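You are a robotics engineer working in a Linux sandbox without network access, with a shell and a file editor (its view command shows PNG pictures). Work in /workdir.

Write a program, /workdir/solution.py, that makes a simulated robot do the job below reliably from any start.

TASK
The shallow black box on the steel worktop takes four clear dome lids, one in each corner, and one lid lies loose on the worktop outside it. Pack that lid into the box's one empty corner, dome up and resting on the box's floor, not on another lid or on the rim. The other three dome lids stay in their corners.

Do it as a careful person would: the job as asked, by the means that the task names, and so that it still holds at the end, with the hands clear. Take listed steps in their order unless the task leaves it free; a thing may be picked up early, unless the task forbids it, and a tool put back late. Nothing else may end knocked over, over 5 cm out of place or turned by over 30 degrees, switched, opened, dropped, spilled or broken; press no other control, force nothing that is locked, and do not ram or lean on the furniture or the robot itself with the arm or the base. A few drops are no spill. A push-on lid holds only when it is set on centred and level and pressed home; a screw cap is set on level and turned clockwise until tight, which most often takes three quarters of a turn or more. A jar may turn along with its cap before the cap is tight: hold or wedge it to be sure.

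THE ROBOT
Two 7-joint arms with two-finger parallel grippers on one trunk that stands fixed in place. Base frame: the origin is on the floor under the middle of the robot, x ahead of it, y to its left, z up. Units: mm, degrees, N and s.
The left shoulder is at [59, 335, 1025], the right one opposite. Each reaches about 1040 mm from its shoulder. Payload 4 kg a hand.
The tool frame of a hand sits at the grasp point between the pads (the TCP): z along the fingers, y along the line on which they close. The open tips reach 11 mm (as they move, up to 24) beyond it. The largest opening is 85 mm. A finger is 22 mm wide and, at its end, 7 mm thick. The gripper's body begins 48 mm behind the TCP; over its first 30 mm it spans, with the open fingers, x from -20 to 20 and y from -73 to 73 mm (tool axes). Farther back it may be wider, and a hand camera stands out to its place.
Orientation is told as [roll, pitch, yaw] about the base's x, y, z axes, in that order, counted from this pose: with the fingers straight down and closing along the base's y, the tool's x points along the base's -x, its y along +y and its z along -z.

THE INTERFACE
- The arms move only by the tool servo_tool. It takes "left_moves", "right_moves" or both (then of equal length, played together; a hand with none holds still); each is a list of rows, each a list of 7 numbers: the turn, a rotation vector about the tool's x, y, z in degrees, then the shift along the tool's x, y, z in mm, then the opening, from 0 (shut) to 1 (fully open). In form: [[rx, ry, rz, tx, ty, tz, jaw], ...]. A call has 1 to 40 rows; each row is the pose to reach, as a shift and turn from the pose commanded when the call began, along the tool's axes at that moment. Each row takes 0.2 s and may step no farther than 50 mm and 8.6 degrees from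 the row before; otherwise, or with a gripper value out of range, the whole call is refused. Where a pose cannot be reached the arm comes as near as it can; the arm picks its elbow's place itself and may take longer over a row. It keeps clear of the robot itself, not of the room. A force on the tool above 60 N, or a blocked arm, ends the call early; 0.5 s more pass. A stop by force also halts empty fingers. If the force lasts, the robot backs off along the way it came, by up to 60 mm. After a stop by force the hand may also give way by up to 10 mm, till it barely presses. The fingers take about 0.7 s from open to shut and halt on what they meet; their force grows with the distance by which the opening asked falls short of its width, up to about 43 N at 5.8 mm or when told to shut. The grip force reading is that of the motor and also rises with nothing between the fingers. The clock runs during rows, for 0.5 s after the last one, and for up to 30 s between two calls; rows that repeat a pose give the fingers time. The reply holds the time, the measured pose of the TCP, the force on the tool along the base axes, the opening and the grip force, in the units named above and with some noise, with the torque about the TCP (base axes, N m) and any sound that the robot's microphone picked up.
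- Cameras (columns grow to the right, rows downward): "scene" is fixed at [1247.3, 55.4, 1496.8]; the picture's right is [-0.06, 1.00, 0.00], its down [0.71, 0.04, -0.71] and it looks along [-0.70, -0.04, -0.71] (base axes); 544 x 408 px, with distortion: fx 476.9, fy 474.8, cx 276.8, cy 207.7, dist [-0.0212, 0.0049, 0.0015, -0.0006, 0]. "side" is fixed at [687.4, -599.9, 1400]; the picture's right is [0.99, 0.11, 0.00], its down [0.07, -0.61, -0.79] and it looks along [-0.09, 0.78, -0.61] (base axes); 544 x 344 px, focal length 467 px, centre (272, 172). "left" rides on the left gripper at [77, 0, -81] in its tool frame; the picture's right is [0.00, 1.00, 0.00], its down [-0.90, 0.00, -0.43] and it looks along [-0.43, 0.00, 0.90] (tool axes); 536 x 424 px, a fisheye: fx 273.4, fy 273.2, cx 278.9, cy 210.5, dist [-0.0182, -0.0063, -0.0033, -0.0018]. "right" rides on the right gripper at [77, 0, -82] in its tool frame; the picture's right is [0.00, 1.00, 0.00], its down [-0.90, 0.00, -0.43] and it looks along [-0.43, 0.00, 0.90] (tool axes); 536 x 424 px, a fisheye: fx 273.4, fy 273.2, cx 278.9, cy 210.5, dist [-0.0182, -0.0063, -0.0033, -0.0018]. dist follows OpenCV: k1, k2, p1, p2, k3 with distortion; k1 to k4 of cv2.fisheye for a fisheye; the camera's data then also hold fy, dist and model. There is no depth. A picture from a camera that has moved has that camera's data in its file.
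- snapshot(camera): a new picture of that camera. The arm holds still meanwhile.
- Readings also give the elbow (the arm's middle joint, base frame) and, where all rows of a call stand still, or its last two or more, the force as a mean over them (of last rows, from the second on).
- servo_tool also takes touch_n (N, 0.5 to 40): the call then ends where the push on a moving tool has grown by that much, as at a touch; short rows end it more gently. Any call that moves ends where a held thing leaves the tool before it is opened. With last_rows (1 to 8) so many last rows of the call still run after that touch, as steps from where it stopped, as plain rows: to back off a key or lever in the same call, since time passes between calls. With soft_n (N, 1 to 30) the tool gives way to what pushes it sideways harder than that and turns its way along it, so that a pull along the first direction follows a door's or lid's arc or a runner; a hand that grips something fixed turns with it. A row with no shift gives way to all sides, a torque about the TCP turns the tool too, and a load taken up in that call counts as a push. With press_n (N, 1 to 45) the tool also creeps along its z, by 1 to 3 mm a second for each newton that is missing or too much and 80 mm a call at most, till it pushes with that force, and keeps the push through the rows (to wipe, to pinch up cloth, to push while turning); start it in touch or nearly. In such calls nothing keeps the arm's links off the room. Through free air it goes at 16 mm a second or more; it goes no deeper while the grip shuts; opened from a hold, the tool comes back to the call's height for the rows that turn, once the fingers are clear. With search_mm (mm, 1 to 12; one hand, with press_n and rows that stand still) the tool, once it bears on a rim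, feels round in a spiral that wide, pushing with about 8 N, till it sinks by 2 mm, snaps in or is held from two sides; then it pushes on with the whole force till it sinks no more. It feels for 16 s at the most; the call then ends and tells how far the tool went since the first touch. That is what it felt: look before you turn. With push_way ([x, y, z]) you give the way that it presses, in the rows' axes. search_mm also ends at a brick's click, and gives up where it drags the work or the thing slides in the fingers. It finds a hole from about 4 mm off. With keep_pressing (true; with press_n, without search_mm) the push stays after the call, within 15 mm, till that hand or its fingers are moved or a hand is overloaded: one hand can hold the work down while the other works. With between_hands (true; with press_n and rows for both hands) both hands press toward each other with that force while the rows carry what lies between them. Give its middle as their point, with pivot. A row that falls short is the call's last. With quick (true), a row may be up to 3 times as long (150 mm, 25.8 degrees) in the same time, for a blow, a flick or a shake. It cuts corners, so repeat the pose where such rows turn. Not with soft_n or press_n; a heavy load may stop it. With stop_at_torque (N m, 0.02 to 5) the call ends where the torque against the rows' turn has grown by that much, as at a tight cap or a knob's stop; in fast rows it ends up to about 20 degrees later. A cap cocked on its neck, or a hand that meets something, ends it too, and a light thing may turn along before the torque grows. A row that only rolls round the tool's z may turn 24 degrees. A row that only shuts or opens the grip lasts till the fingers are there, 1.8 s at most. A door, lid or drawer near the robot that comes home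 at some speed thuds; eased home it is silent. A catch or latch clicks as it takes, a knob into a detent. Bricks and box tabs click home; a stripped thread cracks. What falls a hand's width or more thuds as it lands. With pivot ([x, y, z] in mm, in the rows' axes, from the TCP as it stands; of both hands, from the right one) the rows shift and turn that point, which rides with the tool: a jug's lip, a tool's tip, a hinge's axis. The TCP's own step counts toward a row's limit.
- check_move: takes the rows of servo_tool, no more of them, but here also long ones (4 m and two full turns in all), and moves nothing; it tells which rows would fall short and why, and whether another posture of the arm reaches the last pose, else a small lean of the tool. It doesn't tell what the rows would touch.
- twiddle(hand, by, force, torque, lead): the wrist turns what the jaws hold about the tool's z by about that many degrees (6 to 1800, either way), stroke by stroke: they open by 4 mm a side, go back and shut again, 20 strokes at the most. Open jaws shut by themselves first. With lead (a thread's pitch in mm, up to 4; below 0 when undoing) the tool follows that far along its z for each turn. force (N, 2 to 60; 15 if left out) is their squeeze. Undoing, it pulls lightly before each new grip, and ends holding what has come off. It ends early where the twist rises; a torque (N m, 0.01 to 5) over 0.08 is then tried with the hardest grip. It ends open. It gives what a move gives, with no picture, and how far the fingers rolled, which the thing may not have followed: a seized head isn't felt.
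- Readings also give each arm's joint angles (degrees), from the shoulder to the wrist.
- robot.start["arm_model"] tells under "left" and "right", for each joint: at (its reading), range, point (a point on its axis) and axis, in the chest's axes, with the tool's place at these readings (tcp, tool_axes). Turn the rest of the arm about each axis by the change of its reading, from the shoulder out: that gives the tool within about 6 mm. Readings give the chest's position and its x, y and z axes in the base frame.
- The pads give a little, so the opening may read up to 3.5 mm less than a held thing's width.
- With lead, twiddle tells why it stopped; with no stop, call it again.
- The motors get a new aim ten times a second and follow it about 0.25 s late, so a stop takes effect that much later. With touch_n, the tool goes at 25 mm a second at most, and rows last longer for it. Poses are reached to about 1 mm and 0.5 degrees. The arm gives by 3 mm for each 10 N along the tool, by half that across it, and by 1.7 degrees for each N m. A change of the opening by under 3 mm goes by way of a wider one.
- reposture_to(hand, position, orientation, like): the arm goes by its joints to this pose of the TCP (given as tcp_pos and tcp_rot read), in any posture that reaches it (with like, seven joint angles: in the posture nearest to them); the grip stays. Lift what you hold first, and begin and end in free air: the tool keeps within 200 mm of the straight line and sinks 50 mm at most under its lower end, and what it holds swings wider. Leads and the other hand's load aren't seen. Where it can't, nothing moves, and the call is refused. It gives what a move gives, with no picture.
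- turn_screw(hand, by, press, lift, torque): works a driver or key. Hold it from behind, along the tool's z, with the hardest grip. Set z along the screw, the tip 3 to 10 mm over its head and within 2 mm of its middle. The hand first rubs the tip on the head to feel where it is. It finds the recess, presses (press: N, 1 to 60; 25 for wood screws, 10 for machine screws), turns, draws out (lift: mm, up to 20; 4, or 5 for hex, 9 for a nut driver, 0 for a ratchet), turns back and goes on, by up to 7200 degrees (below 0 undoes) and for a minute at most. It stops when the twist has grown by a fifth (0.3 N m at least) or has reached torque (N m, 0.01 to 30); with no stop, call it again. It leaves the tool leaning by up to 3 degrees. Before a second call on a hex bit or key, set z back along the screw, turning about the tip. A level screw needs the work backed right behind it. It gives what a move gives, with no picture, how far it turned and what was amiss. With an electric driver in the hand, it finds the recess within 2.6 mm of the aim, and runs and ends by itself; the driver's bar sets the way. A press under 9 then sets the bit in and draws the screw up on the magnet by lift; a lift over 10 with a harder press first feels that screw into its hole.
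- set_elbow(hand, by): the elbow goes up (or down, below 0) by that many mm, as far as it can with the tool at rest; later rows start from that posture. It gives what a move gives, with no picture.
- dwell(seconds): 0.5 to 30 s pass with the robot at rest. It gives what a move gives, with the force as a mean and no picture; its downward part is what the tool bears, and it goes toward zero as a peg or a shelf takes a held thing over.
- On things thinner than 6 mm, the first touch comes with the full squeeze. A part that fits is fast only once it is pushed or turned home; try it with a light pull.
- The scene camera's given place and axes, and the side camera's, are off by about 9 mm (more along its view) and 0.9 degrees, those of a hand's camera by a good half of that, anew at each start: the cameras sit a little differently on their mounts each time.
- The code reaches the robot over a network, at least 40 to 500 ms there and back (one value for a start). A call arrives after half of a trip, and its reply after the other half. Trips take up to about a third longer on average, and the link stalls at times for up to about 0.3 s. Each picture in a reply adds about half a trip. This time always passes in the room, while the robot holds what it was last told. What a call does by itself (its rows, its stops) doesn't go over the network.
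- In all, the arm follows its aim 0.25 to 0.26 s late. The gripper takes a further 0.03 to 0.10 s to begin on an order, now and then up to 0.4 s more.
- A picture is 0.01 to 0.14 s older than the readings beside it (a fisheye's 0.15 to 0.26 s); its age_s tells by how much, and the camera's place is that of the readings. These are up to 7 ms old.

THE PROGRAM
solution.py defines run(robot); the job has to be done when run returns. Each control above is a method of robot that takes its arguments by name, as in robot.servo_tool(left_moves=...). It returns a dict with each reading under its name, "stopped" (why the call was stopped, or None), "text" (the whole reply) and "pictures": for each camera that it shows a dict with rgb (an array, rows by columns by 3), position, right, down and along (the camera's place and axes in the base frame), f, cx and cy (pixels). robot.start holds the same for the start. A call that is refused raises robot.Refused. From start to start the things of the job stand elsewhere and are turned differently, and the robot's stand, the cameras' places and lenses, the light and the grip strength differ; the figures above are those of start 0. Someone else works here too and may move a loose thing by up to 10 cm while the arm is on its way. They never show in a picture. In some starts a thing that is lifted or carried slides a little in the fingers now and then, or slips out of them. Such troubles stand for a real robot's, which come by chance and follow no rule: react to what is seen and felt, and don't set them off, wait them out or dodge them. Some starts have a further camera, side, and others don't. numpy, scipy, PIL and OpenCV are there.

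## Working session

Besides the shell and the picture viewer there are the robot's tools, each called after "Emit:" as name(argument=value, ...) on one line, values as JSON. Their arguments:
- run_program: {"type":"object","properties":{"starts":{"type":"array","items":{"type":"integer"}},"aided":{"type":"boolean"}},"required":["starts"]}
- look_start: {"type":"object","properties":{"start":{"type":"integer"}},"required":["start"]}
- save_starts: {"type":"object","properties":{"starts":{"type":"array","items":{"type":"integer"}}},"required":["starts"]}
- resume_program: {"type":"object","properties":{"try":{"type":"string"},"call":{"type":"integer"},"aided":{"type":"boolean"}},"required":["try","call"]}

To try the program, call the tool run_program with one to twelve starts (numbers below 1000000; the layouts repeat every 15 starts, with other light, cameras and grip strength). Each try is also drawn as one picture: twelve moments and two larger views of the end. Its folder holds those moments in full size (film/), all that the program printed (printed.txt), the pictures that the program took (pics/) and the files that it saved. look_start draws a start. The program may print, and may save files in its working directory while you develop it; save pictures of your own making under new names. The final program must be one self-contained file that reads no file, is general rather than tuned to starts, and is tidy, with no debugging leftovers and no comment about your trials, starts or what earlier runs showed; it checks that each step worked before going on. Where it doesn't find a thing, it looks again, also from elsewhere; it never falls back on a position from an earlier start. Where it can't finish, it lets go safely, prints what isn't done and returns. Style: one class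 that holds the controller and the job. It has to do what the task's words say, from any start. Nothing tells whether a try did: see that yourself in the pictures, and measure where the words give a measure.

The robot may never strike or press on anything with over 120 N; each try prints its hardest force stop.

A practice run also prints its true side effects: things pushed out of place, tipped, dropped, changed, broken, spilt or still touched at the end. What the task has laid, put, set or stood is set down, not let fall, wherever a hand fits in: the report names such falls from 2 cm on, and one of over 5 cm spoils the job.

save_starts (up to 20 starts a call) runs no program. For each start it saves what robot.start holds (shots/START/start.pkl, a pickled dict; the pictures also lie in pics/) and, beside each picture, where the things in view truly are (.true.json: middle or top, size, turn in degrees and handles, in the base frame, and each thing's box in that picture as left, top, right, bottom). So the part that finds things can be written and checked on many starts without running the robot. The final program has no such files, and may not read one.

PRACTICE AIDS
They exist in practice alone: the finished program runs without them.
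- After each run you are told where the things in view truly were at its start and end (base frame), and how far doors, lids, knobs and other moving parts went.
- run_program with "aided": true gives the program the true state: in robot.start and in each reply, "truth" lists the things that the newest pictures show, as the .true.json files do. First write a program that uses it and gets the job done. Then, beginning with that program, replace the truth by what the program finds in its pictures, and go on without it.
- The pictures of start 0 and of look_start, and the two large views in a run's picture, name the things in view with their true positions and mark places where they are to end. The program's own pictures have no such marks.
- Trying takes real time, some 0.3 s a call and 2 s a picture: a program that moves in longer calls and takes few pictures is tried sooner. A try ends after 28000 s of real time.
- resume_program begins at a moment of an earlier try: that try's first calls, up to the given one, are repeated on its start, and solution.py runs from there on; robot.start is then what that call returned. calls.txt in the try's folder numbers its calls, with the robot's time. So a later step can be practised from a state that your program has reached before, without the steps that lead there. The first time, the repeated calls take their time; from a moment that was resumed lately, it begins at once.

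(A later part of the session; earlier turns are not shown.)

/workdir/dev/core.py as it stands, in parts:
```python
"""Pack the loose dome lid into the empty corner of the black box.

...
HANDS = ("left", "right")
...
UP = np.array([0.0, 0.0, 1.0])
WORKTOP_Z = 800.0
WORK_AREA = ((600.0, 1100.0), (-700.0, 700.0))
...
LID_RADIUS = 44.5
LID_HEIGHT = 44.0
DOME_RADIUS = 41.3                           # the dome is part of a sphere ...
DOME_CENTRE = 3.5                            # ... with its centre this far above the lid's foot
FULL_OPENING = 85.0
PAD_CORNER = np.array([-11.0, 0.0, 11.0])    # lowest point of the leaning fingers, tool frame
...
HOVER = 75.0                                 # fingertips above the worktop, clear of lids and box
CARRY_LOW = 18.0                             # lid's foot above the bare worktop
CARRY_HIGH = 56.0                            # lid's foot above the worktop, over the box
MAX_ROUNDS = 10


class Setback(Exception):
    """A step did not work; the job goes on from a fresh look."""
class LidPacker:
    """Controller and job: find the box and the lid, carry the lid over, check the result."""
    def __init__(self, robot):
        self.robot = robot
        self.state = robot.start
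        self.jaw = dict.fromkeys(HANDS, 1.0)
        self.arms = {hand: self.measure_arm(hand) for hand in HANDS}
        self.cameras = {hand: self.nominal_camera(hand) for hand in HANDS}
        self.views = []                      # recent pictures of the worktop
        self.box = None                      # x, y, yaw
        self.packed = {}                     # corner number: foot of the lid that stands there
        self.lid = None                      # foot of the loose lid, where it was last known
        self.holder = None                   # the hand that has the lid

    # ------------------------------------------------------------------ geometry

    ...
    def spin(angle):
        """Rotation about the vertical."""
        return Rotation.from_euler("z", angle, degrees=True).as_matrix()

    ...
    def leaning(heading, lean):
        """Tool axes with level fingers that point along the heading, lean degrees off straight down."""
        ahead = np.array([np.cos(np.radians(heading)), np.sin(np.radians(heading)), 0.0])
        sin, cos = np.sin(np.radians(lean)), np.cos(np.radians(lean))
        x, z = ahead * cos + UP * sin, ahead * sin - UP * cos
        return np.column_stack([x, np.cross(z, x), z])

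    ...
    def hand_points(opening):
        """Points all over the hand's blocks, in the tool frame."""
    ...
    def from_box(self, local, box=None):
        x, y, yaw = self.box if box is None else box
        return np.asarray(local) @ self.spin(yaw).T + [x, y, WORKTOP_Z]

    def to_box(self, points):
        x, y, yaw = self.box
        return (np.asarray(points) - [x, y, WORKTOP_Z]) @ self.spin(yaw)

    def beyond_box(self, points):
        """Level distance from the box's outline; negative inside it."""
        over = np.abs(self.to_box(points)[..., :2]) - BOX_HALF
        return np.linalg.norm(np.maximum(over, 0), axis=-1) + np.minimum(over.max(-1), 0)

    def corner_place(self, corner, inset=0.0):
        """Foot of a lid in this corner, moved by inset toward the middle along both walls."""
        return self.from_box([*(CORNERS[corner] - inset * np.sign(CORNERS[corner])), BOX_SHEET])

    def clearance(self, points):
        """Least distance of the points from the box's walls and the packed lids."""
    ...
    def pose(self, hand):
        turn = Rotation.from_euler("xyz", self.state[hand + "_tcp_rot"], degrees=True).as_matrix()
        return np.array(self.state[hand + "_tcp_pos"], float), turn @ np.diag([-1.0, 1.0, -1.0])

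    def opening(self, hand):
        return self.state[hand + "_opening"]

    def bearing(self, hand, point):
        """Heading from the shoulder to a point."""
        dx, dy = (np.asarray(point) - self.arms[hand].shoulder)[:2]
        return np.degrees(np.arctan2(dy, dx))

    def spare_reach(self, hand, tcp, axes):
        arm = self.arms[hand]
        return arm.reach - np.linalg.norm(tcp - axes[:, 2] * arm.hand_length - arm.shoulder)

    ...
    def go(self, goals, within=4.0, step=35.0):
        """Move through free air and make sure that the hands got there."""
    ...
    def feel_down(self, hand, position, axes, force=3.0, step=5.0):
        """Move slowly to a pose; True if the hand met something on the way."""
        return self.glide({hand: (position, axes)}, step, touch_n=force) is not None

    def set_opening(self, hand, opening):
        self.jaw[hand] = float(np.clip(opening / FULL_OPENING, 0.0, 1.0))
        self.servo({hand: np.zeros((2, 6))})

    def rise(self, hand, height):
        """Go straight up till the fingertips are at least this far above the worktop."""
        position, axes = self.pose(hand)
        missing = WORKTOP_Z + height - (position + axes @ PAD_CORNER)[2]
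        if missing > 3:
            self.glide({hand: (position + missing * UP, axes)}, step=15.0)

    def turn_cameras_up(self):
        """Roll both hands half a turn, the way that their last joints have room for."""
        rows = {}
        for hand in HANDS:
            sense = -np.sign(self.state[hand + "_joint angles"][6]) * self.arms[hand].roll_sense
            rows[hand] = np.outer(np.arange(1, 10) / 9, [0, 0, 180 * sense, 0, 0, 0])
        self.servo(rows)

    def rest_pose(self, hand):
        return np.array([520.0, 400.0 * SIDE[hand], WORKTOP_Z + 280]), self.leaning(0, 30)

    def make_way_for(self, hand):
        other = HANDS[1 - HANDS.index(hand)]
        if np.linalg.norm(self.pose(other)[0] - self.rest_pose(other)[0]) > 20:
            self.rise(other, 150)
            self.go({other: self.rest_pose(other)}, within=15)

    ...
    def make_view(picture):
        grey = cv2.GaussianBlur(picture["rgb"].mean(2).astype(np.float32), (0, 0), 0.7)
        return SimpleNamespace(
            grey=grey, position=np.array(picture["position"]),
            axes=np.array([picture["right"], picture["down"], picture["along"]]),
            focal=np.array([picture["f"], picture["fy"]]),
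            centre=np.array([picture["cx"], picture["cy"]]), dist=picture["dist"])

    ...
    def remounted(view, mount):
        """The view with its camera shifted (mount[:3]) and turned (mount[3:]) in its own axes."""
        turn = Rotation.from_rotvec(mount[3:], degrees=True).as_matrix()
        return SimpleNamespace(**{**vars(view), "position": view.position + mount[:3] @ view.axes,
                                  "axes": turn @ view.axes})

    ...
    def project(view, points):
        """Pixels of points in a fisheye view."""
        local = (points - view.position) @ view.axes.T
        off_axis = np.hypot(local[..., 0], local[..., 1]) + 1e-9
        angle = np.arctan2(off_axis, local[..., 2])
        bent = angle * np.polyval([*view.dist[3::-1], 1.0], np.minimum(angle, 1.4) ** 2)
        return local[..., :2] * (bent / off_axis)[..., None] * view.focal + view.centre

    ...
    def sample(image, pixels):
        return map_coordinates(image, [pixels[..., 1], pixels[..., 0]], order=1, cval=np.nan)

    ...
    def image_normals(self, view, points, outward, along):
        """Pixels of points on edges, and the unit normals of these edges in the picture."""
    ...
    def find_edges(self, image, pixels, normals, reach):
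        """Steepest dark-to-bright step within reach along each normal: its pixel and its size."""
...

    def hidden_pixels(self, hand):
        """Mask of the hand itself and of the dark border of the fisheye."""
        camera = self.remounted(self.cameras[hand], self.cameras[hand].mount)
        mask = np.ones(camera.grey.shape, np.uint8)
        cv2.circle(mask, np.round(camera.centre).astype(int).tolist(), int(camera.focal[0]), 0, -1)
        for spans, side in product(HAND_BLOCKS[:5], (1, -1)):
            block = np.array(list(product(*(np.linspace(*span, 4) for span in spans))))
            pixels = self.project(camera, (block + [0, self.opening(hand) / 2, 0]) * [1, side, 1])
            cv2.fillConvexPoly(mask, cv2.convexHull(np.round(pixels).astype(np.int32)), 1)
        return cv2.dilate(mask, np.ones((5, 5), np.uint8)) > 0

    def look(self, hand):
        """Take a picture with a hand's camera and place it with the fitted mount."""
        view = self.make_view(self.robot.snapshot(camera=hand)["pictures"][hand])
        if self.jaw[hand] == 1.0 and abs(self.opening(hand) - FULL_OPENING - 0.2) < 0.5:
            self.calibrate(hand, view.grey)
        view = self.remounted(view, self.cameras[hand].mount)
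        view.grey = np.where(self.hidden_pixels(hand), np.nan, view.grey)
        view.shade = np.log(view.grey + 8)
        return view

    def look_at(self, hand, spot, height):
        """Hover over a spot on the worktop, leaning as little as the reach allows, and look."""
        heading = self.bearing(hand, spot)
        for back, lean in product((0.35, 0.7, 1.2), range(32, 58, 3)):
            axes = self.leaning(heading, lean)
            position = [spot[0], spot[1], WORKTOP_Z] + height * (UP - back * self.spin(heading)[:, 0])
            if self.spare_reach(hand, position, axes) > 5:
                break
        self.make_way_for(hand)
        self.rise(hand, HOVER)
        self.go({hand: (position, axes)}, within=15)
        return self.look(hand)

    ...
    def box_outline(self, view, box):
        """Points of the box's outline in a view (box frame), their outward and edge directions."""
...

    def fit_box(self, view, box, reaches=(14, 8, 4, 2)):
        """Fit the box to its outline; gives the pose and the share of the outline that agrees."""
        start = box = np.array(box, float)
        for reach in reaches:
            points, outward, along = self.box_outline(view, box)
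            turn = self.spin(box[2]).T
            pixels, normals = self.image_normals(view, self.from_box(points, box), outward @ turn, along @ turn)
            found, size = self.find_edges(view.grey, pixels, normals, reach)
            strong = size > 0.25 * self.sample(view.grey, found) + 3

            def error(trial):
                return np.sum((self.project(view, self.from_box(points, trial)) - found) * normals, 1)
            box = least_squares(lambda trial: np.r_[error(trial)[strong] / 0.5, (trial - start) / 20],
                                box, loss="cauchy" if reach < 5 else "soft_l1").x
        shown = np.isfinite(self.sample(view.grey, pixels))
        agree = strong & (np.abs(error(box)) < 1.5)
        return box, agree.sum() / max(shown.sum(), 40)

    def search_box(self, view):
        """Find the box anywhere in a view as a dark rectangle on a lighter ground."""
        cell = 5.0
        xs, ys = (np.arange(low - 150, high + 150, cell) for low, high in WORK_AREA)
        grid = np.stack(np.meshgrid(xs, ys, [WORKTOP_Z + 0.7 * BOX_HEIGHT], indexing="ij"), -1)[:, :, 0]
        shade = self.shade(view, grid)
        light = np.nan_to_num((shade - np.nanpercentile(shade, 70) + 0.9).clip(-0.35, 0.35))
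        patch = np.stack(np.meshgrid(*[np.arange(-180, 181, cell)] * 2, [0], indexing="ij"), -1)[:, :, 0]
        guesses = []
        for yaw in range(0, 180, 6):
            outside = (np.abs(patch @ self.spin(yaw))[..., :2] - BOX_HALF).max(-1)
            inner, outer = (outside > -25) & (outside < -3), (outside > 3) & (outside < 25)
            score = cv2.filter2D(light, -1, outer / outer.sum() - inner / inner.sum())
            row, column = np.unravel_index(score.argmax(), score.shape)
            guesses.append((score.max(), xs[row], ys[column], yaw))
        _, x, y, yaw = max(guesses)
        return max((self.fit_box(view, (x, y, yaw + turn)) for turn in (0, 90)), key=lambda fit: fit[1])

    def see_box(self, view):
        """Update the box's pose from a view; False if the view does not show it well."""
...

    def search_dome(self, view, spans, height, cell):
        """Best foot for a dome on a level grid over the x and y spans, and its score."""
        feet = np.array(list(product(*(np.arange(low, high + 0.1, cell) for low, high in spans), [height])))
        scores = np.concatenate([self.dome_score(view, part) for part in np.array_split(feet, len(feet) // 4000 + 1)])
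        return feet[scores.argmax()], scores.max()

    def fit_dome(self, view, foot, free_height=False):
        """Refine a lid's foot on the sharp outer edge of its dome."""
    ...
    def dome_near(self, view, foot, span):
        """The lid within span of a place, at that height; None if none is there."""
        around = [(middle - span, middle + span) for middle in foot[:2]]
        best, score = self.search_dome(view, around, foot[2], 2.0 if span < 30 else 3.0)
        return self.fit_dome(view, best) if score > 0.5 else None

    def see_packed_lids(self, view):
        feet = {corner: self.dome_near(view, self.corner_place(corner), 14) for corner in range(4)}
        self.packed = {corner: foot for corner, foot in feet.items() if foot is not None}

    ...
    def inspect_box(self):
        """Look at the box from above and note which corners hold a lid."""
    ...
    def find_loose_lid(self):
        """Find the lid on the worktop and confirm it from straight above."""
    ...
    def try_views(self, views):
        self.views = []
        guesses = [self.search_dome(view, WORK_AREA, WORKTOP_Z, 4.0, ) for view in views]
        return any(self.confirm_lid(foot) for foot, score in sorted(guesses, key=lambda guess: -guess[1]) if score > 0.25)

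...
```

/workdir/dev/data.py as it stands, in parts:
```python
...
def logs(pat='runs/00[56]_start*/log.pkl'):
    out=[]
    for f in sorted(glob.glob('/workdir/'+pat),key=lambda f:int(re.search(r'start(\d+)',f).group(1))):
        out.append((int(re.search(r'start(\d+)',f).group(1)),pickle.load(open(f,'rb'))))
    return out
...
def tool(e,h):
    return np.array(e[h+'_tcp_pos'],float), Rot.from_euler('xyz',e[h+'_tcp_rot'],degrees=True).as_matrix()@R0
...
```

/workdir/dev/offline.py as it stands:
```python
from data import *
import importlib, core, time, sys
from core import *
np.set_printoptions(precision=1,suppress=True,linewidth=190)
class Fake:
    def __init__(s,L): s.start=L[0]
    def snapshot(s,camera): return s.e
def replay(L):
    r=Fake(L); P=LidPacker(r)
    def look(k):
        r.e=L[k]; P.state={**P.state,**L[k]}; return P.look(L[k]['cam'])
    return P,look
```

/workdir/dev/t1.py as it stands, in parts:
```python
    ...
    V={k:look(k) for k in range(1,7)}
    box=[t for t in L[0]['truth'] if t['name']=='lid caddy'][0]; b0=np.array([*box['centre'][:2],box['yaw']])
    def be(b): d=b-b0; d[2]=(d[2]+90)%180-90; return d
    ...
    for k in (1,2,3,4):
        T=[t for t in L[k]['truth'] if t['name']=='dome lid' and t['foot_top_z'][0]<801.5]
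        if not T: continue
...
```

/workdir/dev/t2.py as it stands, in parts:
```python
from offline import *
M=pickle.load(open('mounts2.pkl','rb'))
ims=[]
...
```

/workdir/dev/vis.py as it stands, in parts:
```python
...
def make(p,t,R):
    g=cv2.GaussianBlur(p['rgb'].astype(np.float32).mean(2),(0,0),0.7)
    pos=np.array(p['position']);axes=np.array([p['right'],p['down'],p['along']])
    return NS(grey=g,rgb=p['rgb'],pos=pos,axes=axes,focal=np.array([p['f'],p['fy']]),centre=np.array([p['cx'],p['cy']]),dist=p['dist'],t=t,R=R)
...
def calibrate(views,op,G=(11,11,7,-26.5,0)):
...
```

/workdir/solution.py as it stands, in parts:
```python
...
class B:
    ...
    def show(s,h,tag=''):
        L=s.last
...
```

View /workdir/viz/z.png

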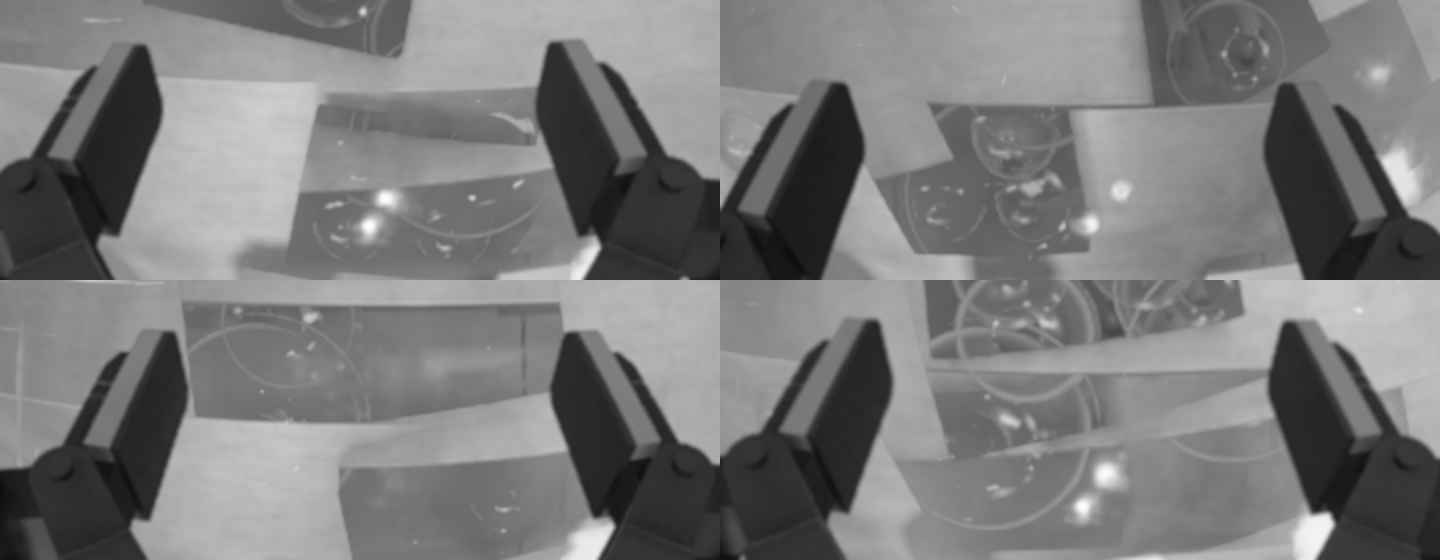

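```bash
cd /workdir/dev; cat > t3.py <<'E'
from offline import *
import vis
np.set_printoptions(precision=2)
M=pickle.load(open('mounts2.pkl','rb'))
for n,L in logs():
    if n not in (4,11,13): continue
    h,m,b=M[n]
    for k in range(7):
        e=L[k]
        if k and e['cam']!=h: continue
        p=e['pictures'][h]; t,R=tool(e,h)
        P,look=replay(L); P.cameras[h].grey*=0
        P.calibrate(h,P.make_view(p).grey); c=P.cameras[h]
        print(n,k,R.T@(p['position']-t),'single',c.mount[:3]@c.axes,c.mount[3:],'joint',m)
E
python3 t3.py
```

```text
4 0 [ 76.3   0.5 -82.7] single [-0.9   2.48 14.16] [-0.06 -0.33 -0.34] joint [-2.44  4.59 13.66 -0.35 -0.13  0.17]
4 1 [ 78.01  -0.59 -81.75] single [-0.91  2.42 14.34] [-0.1  -0.08  0.04] joint [-2.44  4.59 13.66 -0.35 -0.13  0.17]
4 5 [ 77.4   -1.81 -82.75] single [-0.88  2.65 13.91] [-0.12 -0.15 -0.23] joint [-2.44  4.59 13.66 -0.35 -0.13  0.17]
4 6 [ 77.22  -0.29 -81.69] single [-11.96 -11.93  16.87] [ 0.   -0.11 -0.05] joint [-2.44  4.59 13.66 -0.35 -0.13  0.17]
11 0 [ 76.3  -1.  -82.5] single [-2.86  0.43  1.76] [-0.04  0.03  0.29] joint [-3.95 -2.05  1.51 -0.03 -0.39 -0.16]
11 1 [ 77.83   0.89 -82.18] single [-2.79  0.48  1.73] [0.02 0.06 0.27] joint [-3.95 -2.05  1.51 -0.03 -0.39 -0.16]
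11 5 [ 77.68   1.49 -82.35] single [-2.82  0.57  1.89] [0.02 0.09 0.24] joint [-3.95 -2.05  1.51 -0.03 -0.39 -0.16]
11 6 [ 77.6    1.14 -81.87] single [ 7.64  4.41 -8.56] [0.02 0.   1.29] joint [-3.95 -2.05  1.51 -0.03 -0.39 -0.16]
13 0 [ 76.2  -0.6 -82.2] single [ 2.38 -0.32  2.91] [-0.06  0.05  0.31] joint [ 1.82 -2.46  3.65  0.41 -0.39 -0.85]
13 1 [ 77.79   1.26 -82.13] single [ 2.45 -0.46  2.84] [-0.03 -0.03  0.3 ] joint [ 1.82 -2.46  3.65  0.41 -0.39 -0.85]
13 5 [ 77.09   0.67 -81.63] single [ 2.44 -0.33  2.99] [0.01 0.06 0.3 ] joint [ 1.82 -2.46  3.65  0.41 -0.39 -0.85]
13 6 [ 77.85   0.63 -81.56] single [ 10.83  -4.17 -17.85] [ 0.02  0.02 -0.01] joint [ 1.82 -2.46  3.65  0.41 -0.39 -0.85]
```

```bash
cd /workdir/dev; cat > t4.py <<'E'
from offline import *
np.set_printoptions(precision=2)
E={m:{'box':[],'lid':[]} for m in 'abc'}; CT=[]
for n,L in logs():
    P,look=replay(L)
    box=[t for t in L[0]['truth'] if t['name']=='lid caddy'][0]; b0=np.array([*box['centre'][:2],box['yaw']])
    for k in range(1,7):
        v=look(k); e=L[k]; h=e['cam']; t,R=tool(e,h); c=P.remounted(P.cameras[h],P.cameras[h].mount)
        p=e['pictures'][h]; A=np.array([p['right'],p['down'],p['along']]); CT.append(np.r_[R.T@(p['position']-t),(A@R)[2]*100])
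        Rn=A.T@P.cameras[h].axes
        W={'a':v,'b':SimpleNamespace(**{**vars(v),'position':t+R@c.position,'axes':c.axes@R.T}),
           'c':SimpleNamespace(**{**vars(v),'position':p['position']+Rn@(c.position-[77.2,0,-82.0])})}
        for m,w in W.items():
            if k in (5,6):
                b,a=P.fit_box(w,b0); E[m]['box'].append(np.r_[b-b0,a])
            if k in (3,4) and not (k==4 and n in (2,4,7,8,11,12,13,15)):
                T=[t for t in e['truth'] if t['name']=='dome lid' and t['foot_top_z'][0]<801.5][0]; c0=np.array([*T['centre'][:2],800])
                E[m]['lid'].append((P.dome_near(w,c0,8)-c0)[:2])
print(np.mean(CT,0),np.std(CT,0))
for m in E:
    for k,x in E[m].items(): print(m,k,np.mean(x,0),np.std(x,0),np.abs(x).max(0),np.min(x,0)[-1])
E
python3 t4.py
```

```text
[ 77.08   0.06 -81.83 -42.99   0.04  90.29] [0.74 0.71 0.7  0.14 0.09 0.07]
a box [ 1.24 -0.58 -0.04  0.95] [1.81 1.27 0.26 0.1 ] [5.36 3.32 0.55 1.  ] 0.5402298850574713
a lid [ 1.16 -0.11] [1.46 1.5 ] [3.52 3.05] -3.0463405768029475
b box [ 0.89 -0.04 -0.03  0.94] [1.33 0.79 0.24 0.1 ] [4.37 2.19 0.49 1.  ] 0.5930232558139535
b lid [1.1  0.22] [0.72 0.56] [2.94 1.25] -0.6832121775213409
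c box [ 1.07 -0.49 -0.04  0.94] [1.53 1.08 0.27 0.1 ] [4.48 2.82 0.55 1.  ] 0.6627906976744186
c lid [ 1.07 -0.06] [1.02 0.82] [3.2  1.93] -1.934220316447977
```

```bash
cd /workdir/dev; python3 - <<'E'
s=open('core.py').read()
old=s[s.index("    def look(self, hand):"):s.index("    def look_at(self")]
new='''    def look(self, hand):
        """Take a picture with a hand's camera, placed by the tool's pose and the fitted mount."""
        view = self.make_view(self.robot.snapshot(camera=hand)["pictures"][hand])
        if self.jaw[hand] == 1.0 and abs(self.opening(hand) - FULL_OPENING - 0.2) < 0.5:
            self.calibrate(hand, view.grey)
        camera = self.remounted(self.cameras[hand], self.cameras[hand].mount)
        tcp, axes = self.pose(hand)
        view.position, view.axes = tcp + axes @ camera.position, camera.axes @ axes.T
        view.grey = np.where(self.hidden_pixels(camera, self.opening(hand)), np.nan, view.grey)
        view.shade = np.log(view.grey + 8)
        return view

'''
s=s.replace(old,new)
s=s.replace('''    def hidden_pixels(self, hand):
        """Mask of the hand itself and of the dark border of the fisheye."""
        camera = self.remounted(self.cameras[hand], self.cameras[hand].mount)
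''','''    def hidden_pixels(self, camera, opening):
        """Mask of the hand itself and of the dark border of the fisheye."""
''').replace("[0, self.opening(hand) / 2, 0]) * [1, side, 1])","[0, opening / 2, 0]) * [1, side, 1])")
open('core.py','w').write(s)
E
cat > t5.py <<'E'
from offline import *
ims=[]
for n,L in logs():
    P,look=replay(L)
    box=[t for t in L[0]['truth'] if t['name']=='lid caddy'][0]; b0=np.array([*box['centre'][:2],box['yaw']])
    for k in range(1,7):
        v=look(k)
        if k<5: continue
        b,a=P.fit_box(v,b0)
        if a<0.8:
            pts,o,al=P.box_outline(v,b); T=P.spin(b[2]).T; px,nn=P.image_normals(v,P.from_box(pts,b),o@T,al@T); f,sz=P.find_edges(v.grey,px,nn,3)
            d=np.sum((f-px)*nn,1); print(n,k,a,b-b0,[np.round(np.median(x[s>5]),1) for x,s in zip(d.reshape(4,-1),sz.reshape(4,-1))],(sz.reshape(4,-1)>5).sum(1))
E
python3 t5.py 2>/dev/null
```

```text
2 6 0.7627118644067796 [ 2.  -1.1 -0. ] [np.float64(nan), np.float64(0.0), np.float64(0.1), np.float64(1.8)] [ 0 24 21 14]
3 6 0.7384615384615385 [ 2.3 -0.8  0.5] [np.float64(2.1), np.float64(0.1), np.float64(2.7), np.float64(0.0)] [10 24  4 24]
4 6 0.7922077922077922 [ 1.7 -0.5 -0.3] [np.float64(0.0), np.float64(1.8), np.float64(1.5), np.float64(0.1)] [24 11 14 24]
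6 5 0.5930232558139535 [ 3.1  0.7 -0.2] [np.float64(1.8), np.float64(0.1), np.float64(1.5), np.float64(0.2)] [24 22 17 20]
6 6 0.7457627118644068 [ 4.4 -2.2 -0.3] [np.float64(0.0), np.float64(nan), np.float64(4.0), np.float64(0.1)] [24  0 15 20]
```

```bash
cd /workdir/dev; python3 - <<'E'
s=open('core.py').read()
old=s[s.index("    def fit_box(self"):s.index("    def search_box(self")]
new='''    def fit_box(self, view, box, reaches=(14, 8, 4, 3)):
        """Fit the box to its outline; gives the pose and the share of the outline that agrees."""
        start = fit = np.r_[box, 0.0]        # the fourth value takes up the error in range
        for reach in reaches:
            points, outward, along = self.box_outline(view, fit[:3])
            turn = self.spin(fit[2]).T

            def placed(trial):
                return self.from_box(points + trial[3] * UP, trial[:3])
            pixels, normals = self.image_normals(view, placed(fit), outward @ turn, along @ turn)
            found, size = self.find_edges(view.grey, pixels, normals, reach)
            strong = size > 0.25 * self.sample(view.grey, found) + 3

            def error(trial):
                return np.sum((self.project(view, placed(trial)) - found) * normals, 1)
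            fit = least_squares(lambda trial: np.r_[error(trial)[strong] / 0.5, (trial - start) / [20, 20, 20, 1]],
                                fit, loss="cauchy" if reach < 5 else "soft_l1",
                                bounds=([-np.inf] * 3 + [-6], [np.inf] * 3 + [6])).x
        shown = np.isfinite(self.sample(view.grey, pixels))
        agree = strong & (np.abs(error(fit)) < 1.5)
        return fit[:3], agree.sum() / max(shown.sum(), 40)

'''
s=s.replace(old,new)
s=s.replace("self.search_dome(view, WORK_AREA, WORKTOP_Z, 4.0, )","self.search_dome(view, WORK_AREA, WORKTOP_Z, 4.0)")
s=s.replace('''    def search_dome(self, view, spans, height, cell):
        """Best foot for a dome on a level grid over the x and y spans, and its score."""
        feet = np.array(list(product(*(np.arange(low, high + 0.1, cell) for low, high in spans), [height])))
''','''    def search_dome(self, view, spans, height, cell):
        """Best foot for a dome on a level grid over the x and y spans, and its score."""
        feet = np.array(list(product(*(np.arange(low, high + 0.1, cell) for low, high in spans), [height])))
        if height == WORKTOP_Z:
            feet = feet[self.beyond_box(feet) > LID_RADIUS - 8]
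''')
s=s.replace('''        self.holder = None                   # the hand that has the lid
''','''        self.holder = None                   # the hand that has the lid
        self.held = None                     # the held lid's foot, in that hand's tool frame
''')
s+='''
    # ------------------------------------------------------------------ planning

    def grip_pose(self, foot, heading, grip):
        """Tool pose that puts the fingers' lowest corners at the grip's height beside a lid."""
        axes = self.leaning(heading, grip.lean)
        return foot + grip.height * UP - axes @ PAD_CORNER, axes

    def headings(self, hand, foot, grip):
        """Headings from which a hand can hold a lid there and rise with it, each with its room."""
        points, options = self.hand_points(FULL_OPENING - 2), []
        for heading in self.bearing(hand, foot) + np.arange(-55, 56, 5):
            tcp, axes = self.grip_pose(foot, heading, grip)
            if min(self.spare_reach(hand, tcp + lift * UP, axes) for lift in (0, 60)) > 0:
                options.append((heading, self.clearance(tcp + points @ axes.T)))
        return options

    def best_heading(self, hand, foot, grip, enough):
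        """The heading nearest to the arm's own that leaves enough room, or else the most room."""
        own = self.bearing(hand, foot)
        return max(self.headings(hand, foot, grip), default=(None, -np.inf),
                   key=lambda option: min(option[1], enough) - 0.03 * abs(option[0] - own))

    def relay_spot(self, hand, grip):
        """A place between the lid and the box, so on the worktop, from where this hand can go on."""
        way = self.from_box([0, 0, 0]) - self.lid
        for share in np.arange(0.05, 1.0, 0.025):
            spot = self.lid + share * way
            if self.beyond_box(spot) < 95:
                break
            tcp, axes = self.grip_pose(spot, self.bearing(hand, spot), grip)
            if self.spare_reach(hand, tcp + 60 * UP, axes) > 10:
                return spot
        return None

    def plan_carry(self, corner):
        """Choose hand, lean and grip height: for the corner, or for a relay spot on the way to it."""
        place, plans = self.corner_place(corner, INSET), []
        for hand, lean, height in product(HANDS, LEANS, GRIP_HEIGHTS):
            grip = SimpleNamespace(hand=hand, lean=lean, height=height, spot=None)
            heading, room = self.best_heading(hand, place, grip, enough=7)
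            if heading is None:
                continue
            worth = min(room, 7) - 0.12 * lean - 0.25 * height - 0.03 * abs(heading - self.bearing(hand, place))
            if self.best_heading(hand, self.lid, grip, enough=15)[1] < 2:
                grip.spot, worth = self.relay_spot(hand, grip), worth - 2.5
                if grip.spot is None:
                    continue
            plans.append((worth, grip))
        for _, grip in sorted(plans, key=lambda plan: -plan[0]):
            if grip.spot is not None:
                grip = self.plan_relay(grip.spot)
            if grip is not None:
                return grip
        raise Setback("no hand reaches both the lid and a place for it")

    def plan_relay(self, spot):
        for lean, hand in product(LEANS, HANDS):
            grip = SimpleNamespace(hand=hand, lean=lean, height=GRIP_HEIGHTS[0], spot=spot)
            if all(self.best_heading(hand, foot, grip, enough=15)[1] > 4 for foot in (self.lid, spot)):
                return grip
        return None

    # ------------------------------------------------------------------ handling the lid

    def held_foot(self):
        tcp, axes = self.pose(self.holder)
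        return tcp + axes @ self.held

    def check_hold(self):
        """Notice a lid that has left the fingers: they then reach the opening that was asked."""
        hand = self.holder
        if hand is not None and self.opening(hand) < self.jaw[hand] * FULL_OPENING + 1.5:
            self.lid, self.holder = self.held_foot(), None
            raise Setback("the lid slipped out of the fingers")

    def see_held_lid(self, view):
        """Measure where the lid sits in the fingers, for it may have slid."""
        foot = self.dome_near(view, self.held_foot(), 12)
        if foot is not None:
            tcp, axes = self.pose(self.holder)
            self.held = (self.fit_dome(view, foot, free_height=True) - tcp) @ axes

    def carry_to(self, foot, axes, step=25.0, within=4.0):
        self.go({self.holder: (foot - axes @ self.held, axes)}, within, step)

    def hover_over_lid(self, grip):
        """Bring the open hand over the lid, and follow the lid till it is seen to stay put."""
        hand, steady = grip.hand, 0
        self.make_way_for(hand)
        for _ in range(8):
            heading, room = self.best_heading(hand, self.lid, grip, enough=15)
            if room < 0:
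                raise Setback("the lid has been moved out of this hand's reach")
            tcp, axes = self.grip_pose(self.lid, heading, grip)
            self.go({hand: (tcp + (HOVER - grip.height) * UP, axes)}, step=25.0)
            seen = self.dome_near(self.look(hand), self.lid, 110)
            if seen is None:
                raise Setback("the lid is no longer under the hand")
            moved, self.lid = np.linalg.norm(seen - self.lid), seen
            steady = steady + 1 if moved < 6 else 0
            if steady and moved < 1.5:
                return heading
        raise Setback("the lid does not lie still")

    def pick_up(self, grip):
        hand = grip.hand
        heading = self.hover_over_lid(grip)
        for height in (LID_HEIGHT - 4, grip.height):
            tcp, axes = self.grip_pose(self.lid, heading, grip)
            if self.feel_down(hand, tcp + (height - grip.height) * UP, axes):
                raise Setback("the fingers met something on their way down")
            seen = self.dome_near(self.look(hand), self.lid, 12)
            if seen is None or np.linalg.norm(seen - self.lid) > 6:
                raise Setback("the lid is not between the fingers")
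            self.lid = seen
        tcp, axes = self.grip_pose(self.lid, heading, grip)
        if np.linalg.norm(tcp - self.pose(hand)[0]) > 1.5:
            self.feel_down(hand, tcp, axes)
        width = 2 * np.sqrt(DOME_RADIUS ** 2 - (grip.height - DOME_CENTRE) ** 2)
        self.set_opening(hand, width - SQUEEZE)
        tcp, axes = self.pose(hand)
        self.holder, self.held = hand, (self.lid - tcp) @ axes * [1, 0, 1]
        self.check_hold()
        self.carry_to(self.lid + CARRY_LOW * UP, axes, step=8.0)
        self.see_held_lid(self.look(hand))

    def carry_toward(self, place, axes):
        """Carry the lid low over the worktop toward a place, as far as the box leaves room."""
        first, first_axes = self.held_foot(), self.pose(self.holder)[1]
        last = np.array([place[0], place[1], WORKTOP_Z + CARRY_LOW])
        turn = Rotation.from_matrix(axes @ first_axes.T).as_rotvec()
        points, goal = self.hand_points(FULL_OPENING) - self.held, None
        for share in np.linspace(0.02, 1.0, 50):
            foot = first + share * (last - first)
            now = Rotation.from_rotvec(share * turn).as_matrix() @ first_axes
            if self.beyond_box(foot) < LID_RADIUS + 20 or self.clearance(foot + points @ now.T) < 15:
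                break
            goal = foot, now
        if goal is not None:
            self.carry_to(*goal)

    def set_down(self, place):
        """Lower the lid till it touches, and let go if that is at the height of the place."""
        hand = self.holder
        axes = self.pose(hand)[1]
        touched = False
        for height, step in ((8.0, 5.0), (-8.0, 2.0)):
            touched = touched or self.feel_down(hand, place + height * UP - axes @ self.held, axes, 2.5, step)
            self.check_hold()
        if self.held_foot()[2] > place[2] + 7:
            return False
        self.lid, self.holder = np.array(place), None
        self.set_opening(hand, self.opening(hand) + 5.5)
        self.rise(hand, HOVER)
        self.set_opening(hand, FULL_OPENING)
        return True

    def put_on_worktop(self, spot, axes):
        self.carry_toward(spot, axes)
        if not self.set_down(np.array([*self.held_foot()[:2], WORKTOP_Z])):
            raise Setback("something lies under the lid")

    def put_into_corner(self, grip, corner):
        hand = grip.hand

        def aim():
            place = self.corner_place(corner, INSET)
            heading, _ = self.best_heading(hand, place, grip, enough=7)
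            if heading is None:
                raise Setback("the corner is out of this hand's reach")
            return place, self.leaning(heading, grip.lean)

        def high(foot):
            return np.array([foot[0], foot[1], WORKTOP_Z + CARRY_HIGH])

        def check_box():
            view = self.look(hand)
            self.see_held_lid(view)
            self.see_box(view)

        self.carry_toward(*aim())
        self.carry_to(high(self.held_foot()), self.pose(hand)[1], step=12.0)
        check_box()
        for _ in range(4):
            place, axes = aim()
            self.carry_to(high(place), axes)
            check_box()
            place = self.corner_place(corner, INSET)
            if np.linalg.norm((place - self.held_foot())[:2]) > 12:
                continue
            self.carry_to(high(place), axes, step=8.0, within=1.5)
            if self.set_down(place):
                return
            self.carry_to(high(self.held_foot()), axes, step=10.0)
        raise Setback("the lid does not go down into the corner")

    # ------------------------------------------------------------------ the job

    def free_hands(self):
        """After a setback: set a held lid back on the worktop, and lift the hands open."""
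        if self.holder is not None:
            axes = self.pose(self.holder)[1]
            self.carry_to(np.array([*self.held_foot()[:2], WORKTOP_Z + CARRY_HIGH]), axes, step=12.0)
            self.carry_to(self.lid + CARRY_HIGH * UP, axes)
            self.set_down(self.lid)
        for hand in HANDS:
            self.rise(hand, HOVER)
            if self.jaw[hand] < 1.0:
                self.set_opening(hand, FULL_OPENING)

    def work_round(self):
        """Look at the box; True if it is packed, else bring the lid one step nearer to that."""
        self.free_hands()
        self.inspect_box()
        if len(self.packed) == 4:
            return True
        corner = min(set(range(4)) - set(self.packed))
        self.find_loose_lid()
        grip = self.plan_carry(corner)
        self.pick_up(grip)
        if grip.spot is None:
            self.put_into_corner(grip, corner)
        else:
            heading, _ = self.best_heading(grip.hand, grip.spot, grip, enough=15)
            self.put_on_worktop(grip.spot, self.leaning(heading, grip.lean))
        return False

    def run(self):
        self.turn_cameras_up()
        done = False
        for _ in range(MAX_ROUNDS):
            try:
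                done = self.work_round()
            except (Setback, self.robot.Refused) as setback:
                print("Setback:", setback)
            if done:
                break
        self.free_hands()
        self.go({hand: self.rest_pose(hand) for hand in HANDS}, within=30)
        print("Done: four lids stand in the box." if done else "Not done: the lid is not packed into its corner.")


def run(robot):
    LidPacker(robot).run()
'''
s=s.replace('''MAX_ROUNDS = 10
''','''LEANS = range(30, 61, 3)
GRIP_HEIGHTS = (11.0, 14.0, 17.0, 20.0)      # fingertips above the lid's foot
SQUEEZE = 9.0                                # how much narrower than the dome the jaws are set
INSET = 2.0                                  # evens out the gaps to the walls and to the other lids
MAX_ROUNDS = 10
''')
open('core.py','w').write(s)
E
cat > harness.py <<'E'


# ---- practice harness
import pickle
_LOG=[]; _F=open('trace.txt','w')
def _p(*a): print(*a,file=_F,flush=True)
np.set_printoptions(precision=1,suppress=True,linewidth=200)
class _Spy:
    def __init__(s,r): s.r=r; s.start=r.start; s.Refused=r.Refused; s.last=dict(r.start); s.n=0; _LOG.append(dict(cam=None,**r.start))
    def __getattr__(s,name):
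        def call(**k):
            out=getattr(s.r,name)(**k); s.n+=1; s.last={**s.last,**out}
            if name=='snapshot':
                _LOG.append(dict(cam=k['camera'],call=s.n,**s.last))
                T=[(t['centre'],t['tilt'],t['foot_top_z'][0]) for t in out.get('truth',[]) if t['name']=='dome lid']
                _p(f'  #{s.n} snap',k['camera'],f'pic{len(_LOG)-1}',[t for t in T if t[0] not in s.__dict__.setdefault('packed',[])])
                s.packed+=[t[0] for t in T if t[2]==803 and out.get('time',0)<12]
            else:
                for h in HANDS:
                    if h+'_moves' in k: _p(f'  #{s.n} t{out["time"]}',h,len(k[h+'_moves']),out[h+'_tcp_pos'],out[h+'_tcp_rot'],'op',out[h+'_opening'],out[h+'_finger_force'],'F',out[h+'_ft_force'],(out['stopped'] or '')[:110],[l for l in out['text'].split('\n') if 'sound' in l or 'heard' in l] or '')
            return out
        return call
def _wrap(name,show):
    if not hasattr(LidPacker,name): return
    f=getattr(LidPacker,name)
    def g(self,*a,**k):
        try: r=f(self,*a,**k)
        except Setback as e: _p(name,'SETBACK',e); raise
        _p(name,show(self,r)); return r
    setattr(LidPacker,name,g)
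_wrap('see_box',lambda s,r:(r,s.box))
_wrap('see_packed_lids',lambda s,r:{c:s.to_box(f) for c,f in s.packed.items()})
_wrap('confirm_lid',lambda s,r:s.lid)
_wrap('plan_carry',lambda s,r:r)
_wrap('hover_over_lid',lambda s,r:(r,s.lid))
_wrap('see_held_lid',lambda s,r:(s.held,s.held_foot()))
_wrap('pick_up',lambda s,r:'')
_wrap('set_down',lambda s,r:r)
_wrap('work_round',lambda s,r:r)
def run(robot):
    try: LidPacker(_Spy(robot)).run()
    finally: pickle.dump(_LOG,open('log.pkl','wb'))
E
cat > t6.py <<'E'
from offline import *
for n,L in logs():
    P,look=replay(L)
    for k in range(1,6): v=look(k)
    P.see_box(v); P.see_packed_lids(v); corner=min(set(range(4))-set(P.packed))
    T=[t for t in L[0]['truth'] if t['name']=='dome lid' and t['foot_top_z'][0]<801.5][0]; P.lid=np.array([*T['centre'][:2],800])
    t0=time.time(); g=P.plan_carry(corner); place=P.corner_place(corner,2)
    print(n,P.box,place,end=' ')
    if g.spot is not None: print('RELAY',g.hand,g.lean,g.spot,end=' '); P.lid=g.spot; g=P.plan_carry(corner)
    print(g.hand,g.lean,g.height,g.spot,np.array(P.best_heading(g.hand,place,g,7)),round(P.bearing(g.hand,place)),round(time.time()-t0,1))
E
python3 t6.py; cat core.py harness.py > ../solution.py
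```

```text
1 [852.5 292.4  78. ] [816.6 354.2 803. ] RELAY right 30 [831.4  -2.8 800. ] left 30 11.0 None [26.4  8.1] 1 2.9
2 [774.3 253.3   4. ] [823.8 304.9 803. ] left 36 11.0 None [52.8  8. ] -2 1.3
3 [808.1 372.4 120.3] [876.3 350.9 803. ] left 30 11.0 None [-8.8  8. ] 1 1.7
4 [791.5  77.1   6.6] [744.4  23.3 803. ] right 30 11.0 None [52.5  7.1] 28 2.9
5 [900.8 291.8 168.7] [839.3 255.2 803. ] RELAY right 42 [879.3  68.7 800. ] left 33 11.0 None [39.1  6.6] -6 3.1
6 [906.5 310.7   5.8] [858.7 257.6 803. ] RELAY right 39 [869.7  40.6 800. ] left 33 11.0 None [-45.5   6.6] -6 2.4
7 [865.1 116.8  95. ] [917.5  68.2 803. ] left 39 11.0 None [-27.3   7.3] -17 1.1
8 [823.1 -29.5   6.9] [776.2 -83.5 803. ] right 30 11.0 None [54.4  8. ] 19 2.3
9 [886.8  62.8 124.1] [956.3  45.9 803. ] RELAY right 30 [ 858.7 -195.7  800. ] left 54 20.0 None [2.1 5.9] -18 1.3
10 [828.5 334.  122.7] [897.6 315.4 803. ] RELAY right 45 [882.3  87.8 800. ] left 33 11.0 None [-1.3  7. ] -1 2.0
11 [838.2 240.    8.1] [883.9 295.  803. ] left 30 14.0 None [-32.8   7.3] -3 1.6
12 [834.1 320.3  93.7] [885.5 270.5 803. ] left 30 11.0 None [-34.4   8.2] -4 1.5
13 [830.7 290.2  21.4] [862.6 354.3 803. ] left 33 11.0 None [-28.6   6.6] 1 1.3
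14 [872.9 219.3  83.8] [830.9 277.2 803. ] RELAY right 30 [837.7   7.2 800. ] left 30 11.0 None [30.7  7.7] -4 3.7
15 [803.5 164.1   2. ] [752.2 114.3 803. ] right 30 11.0 None [48.   7.2] 33 2.5
```

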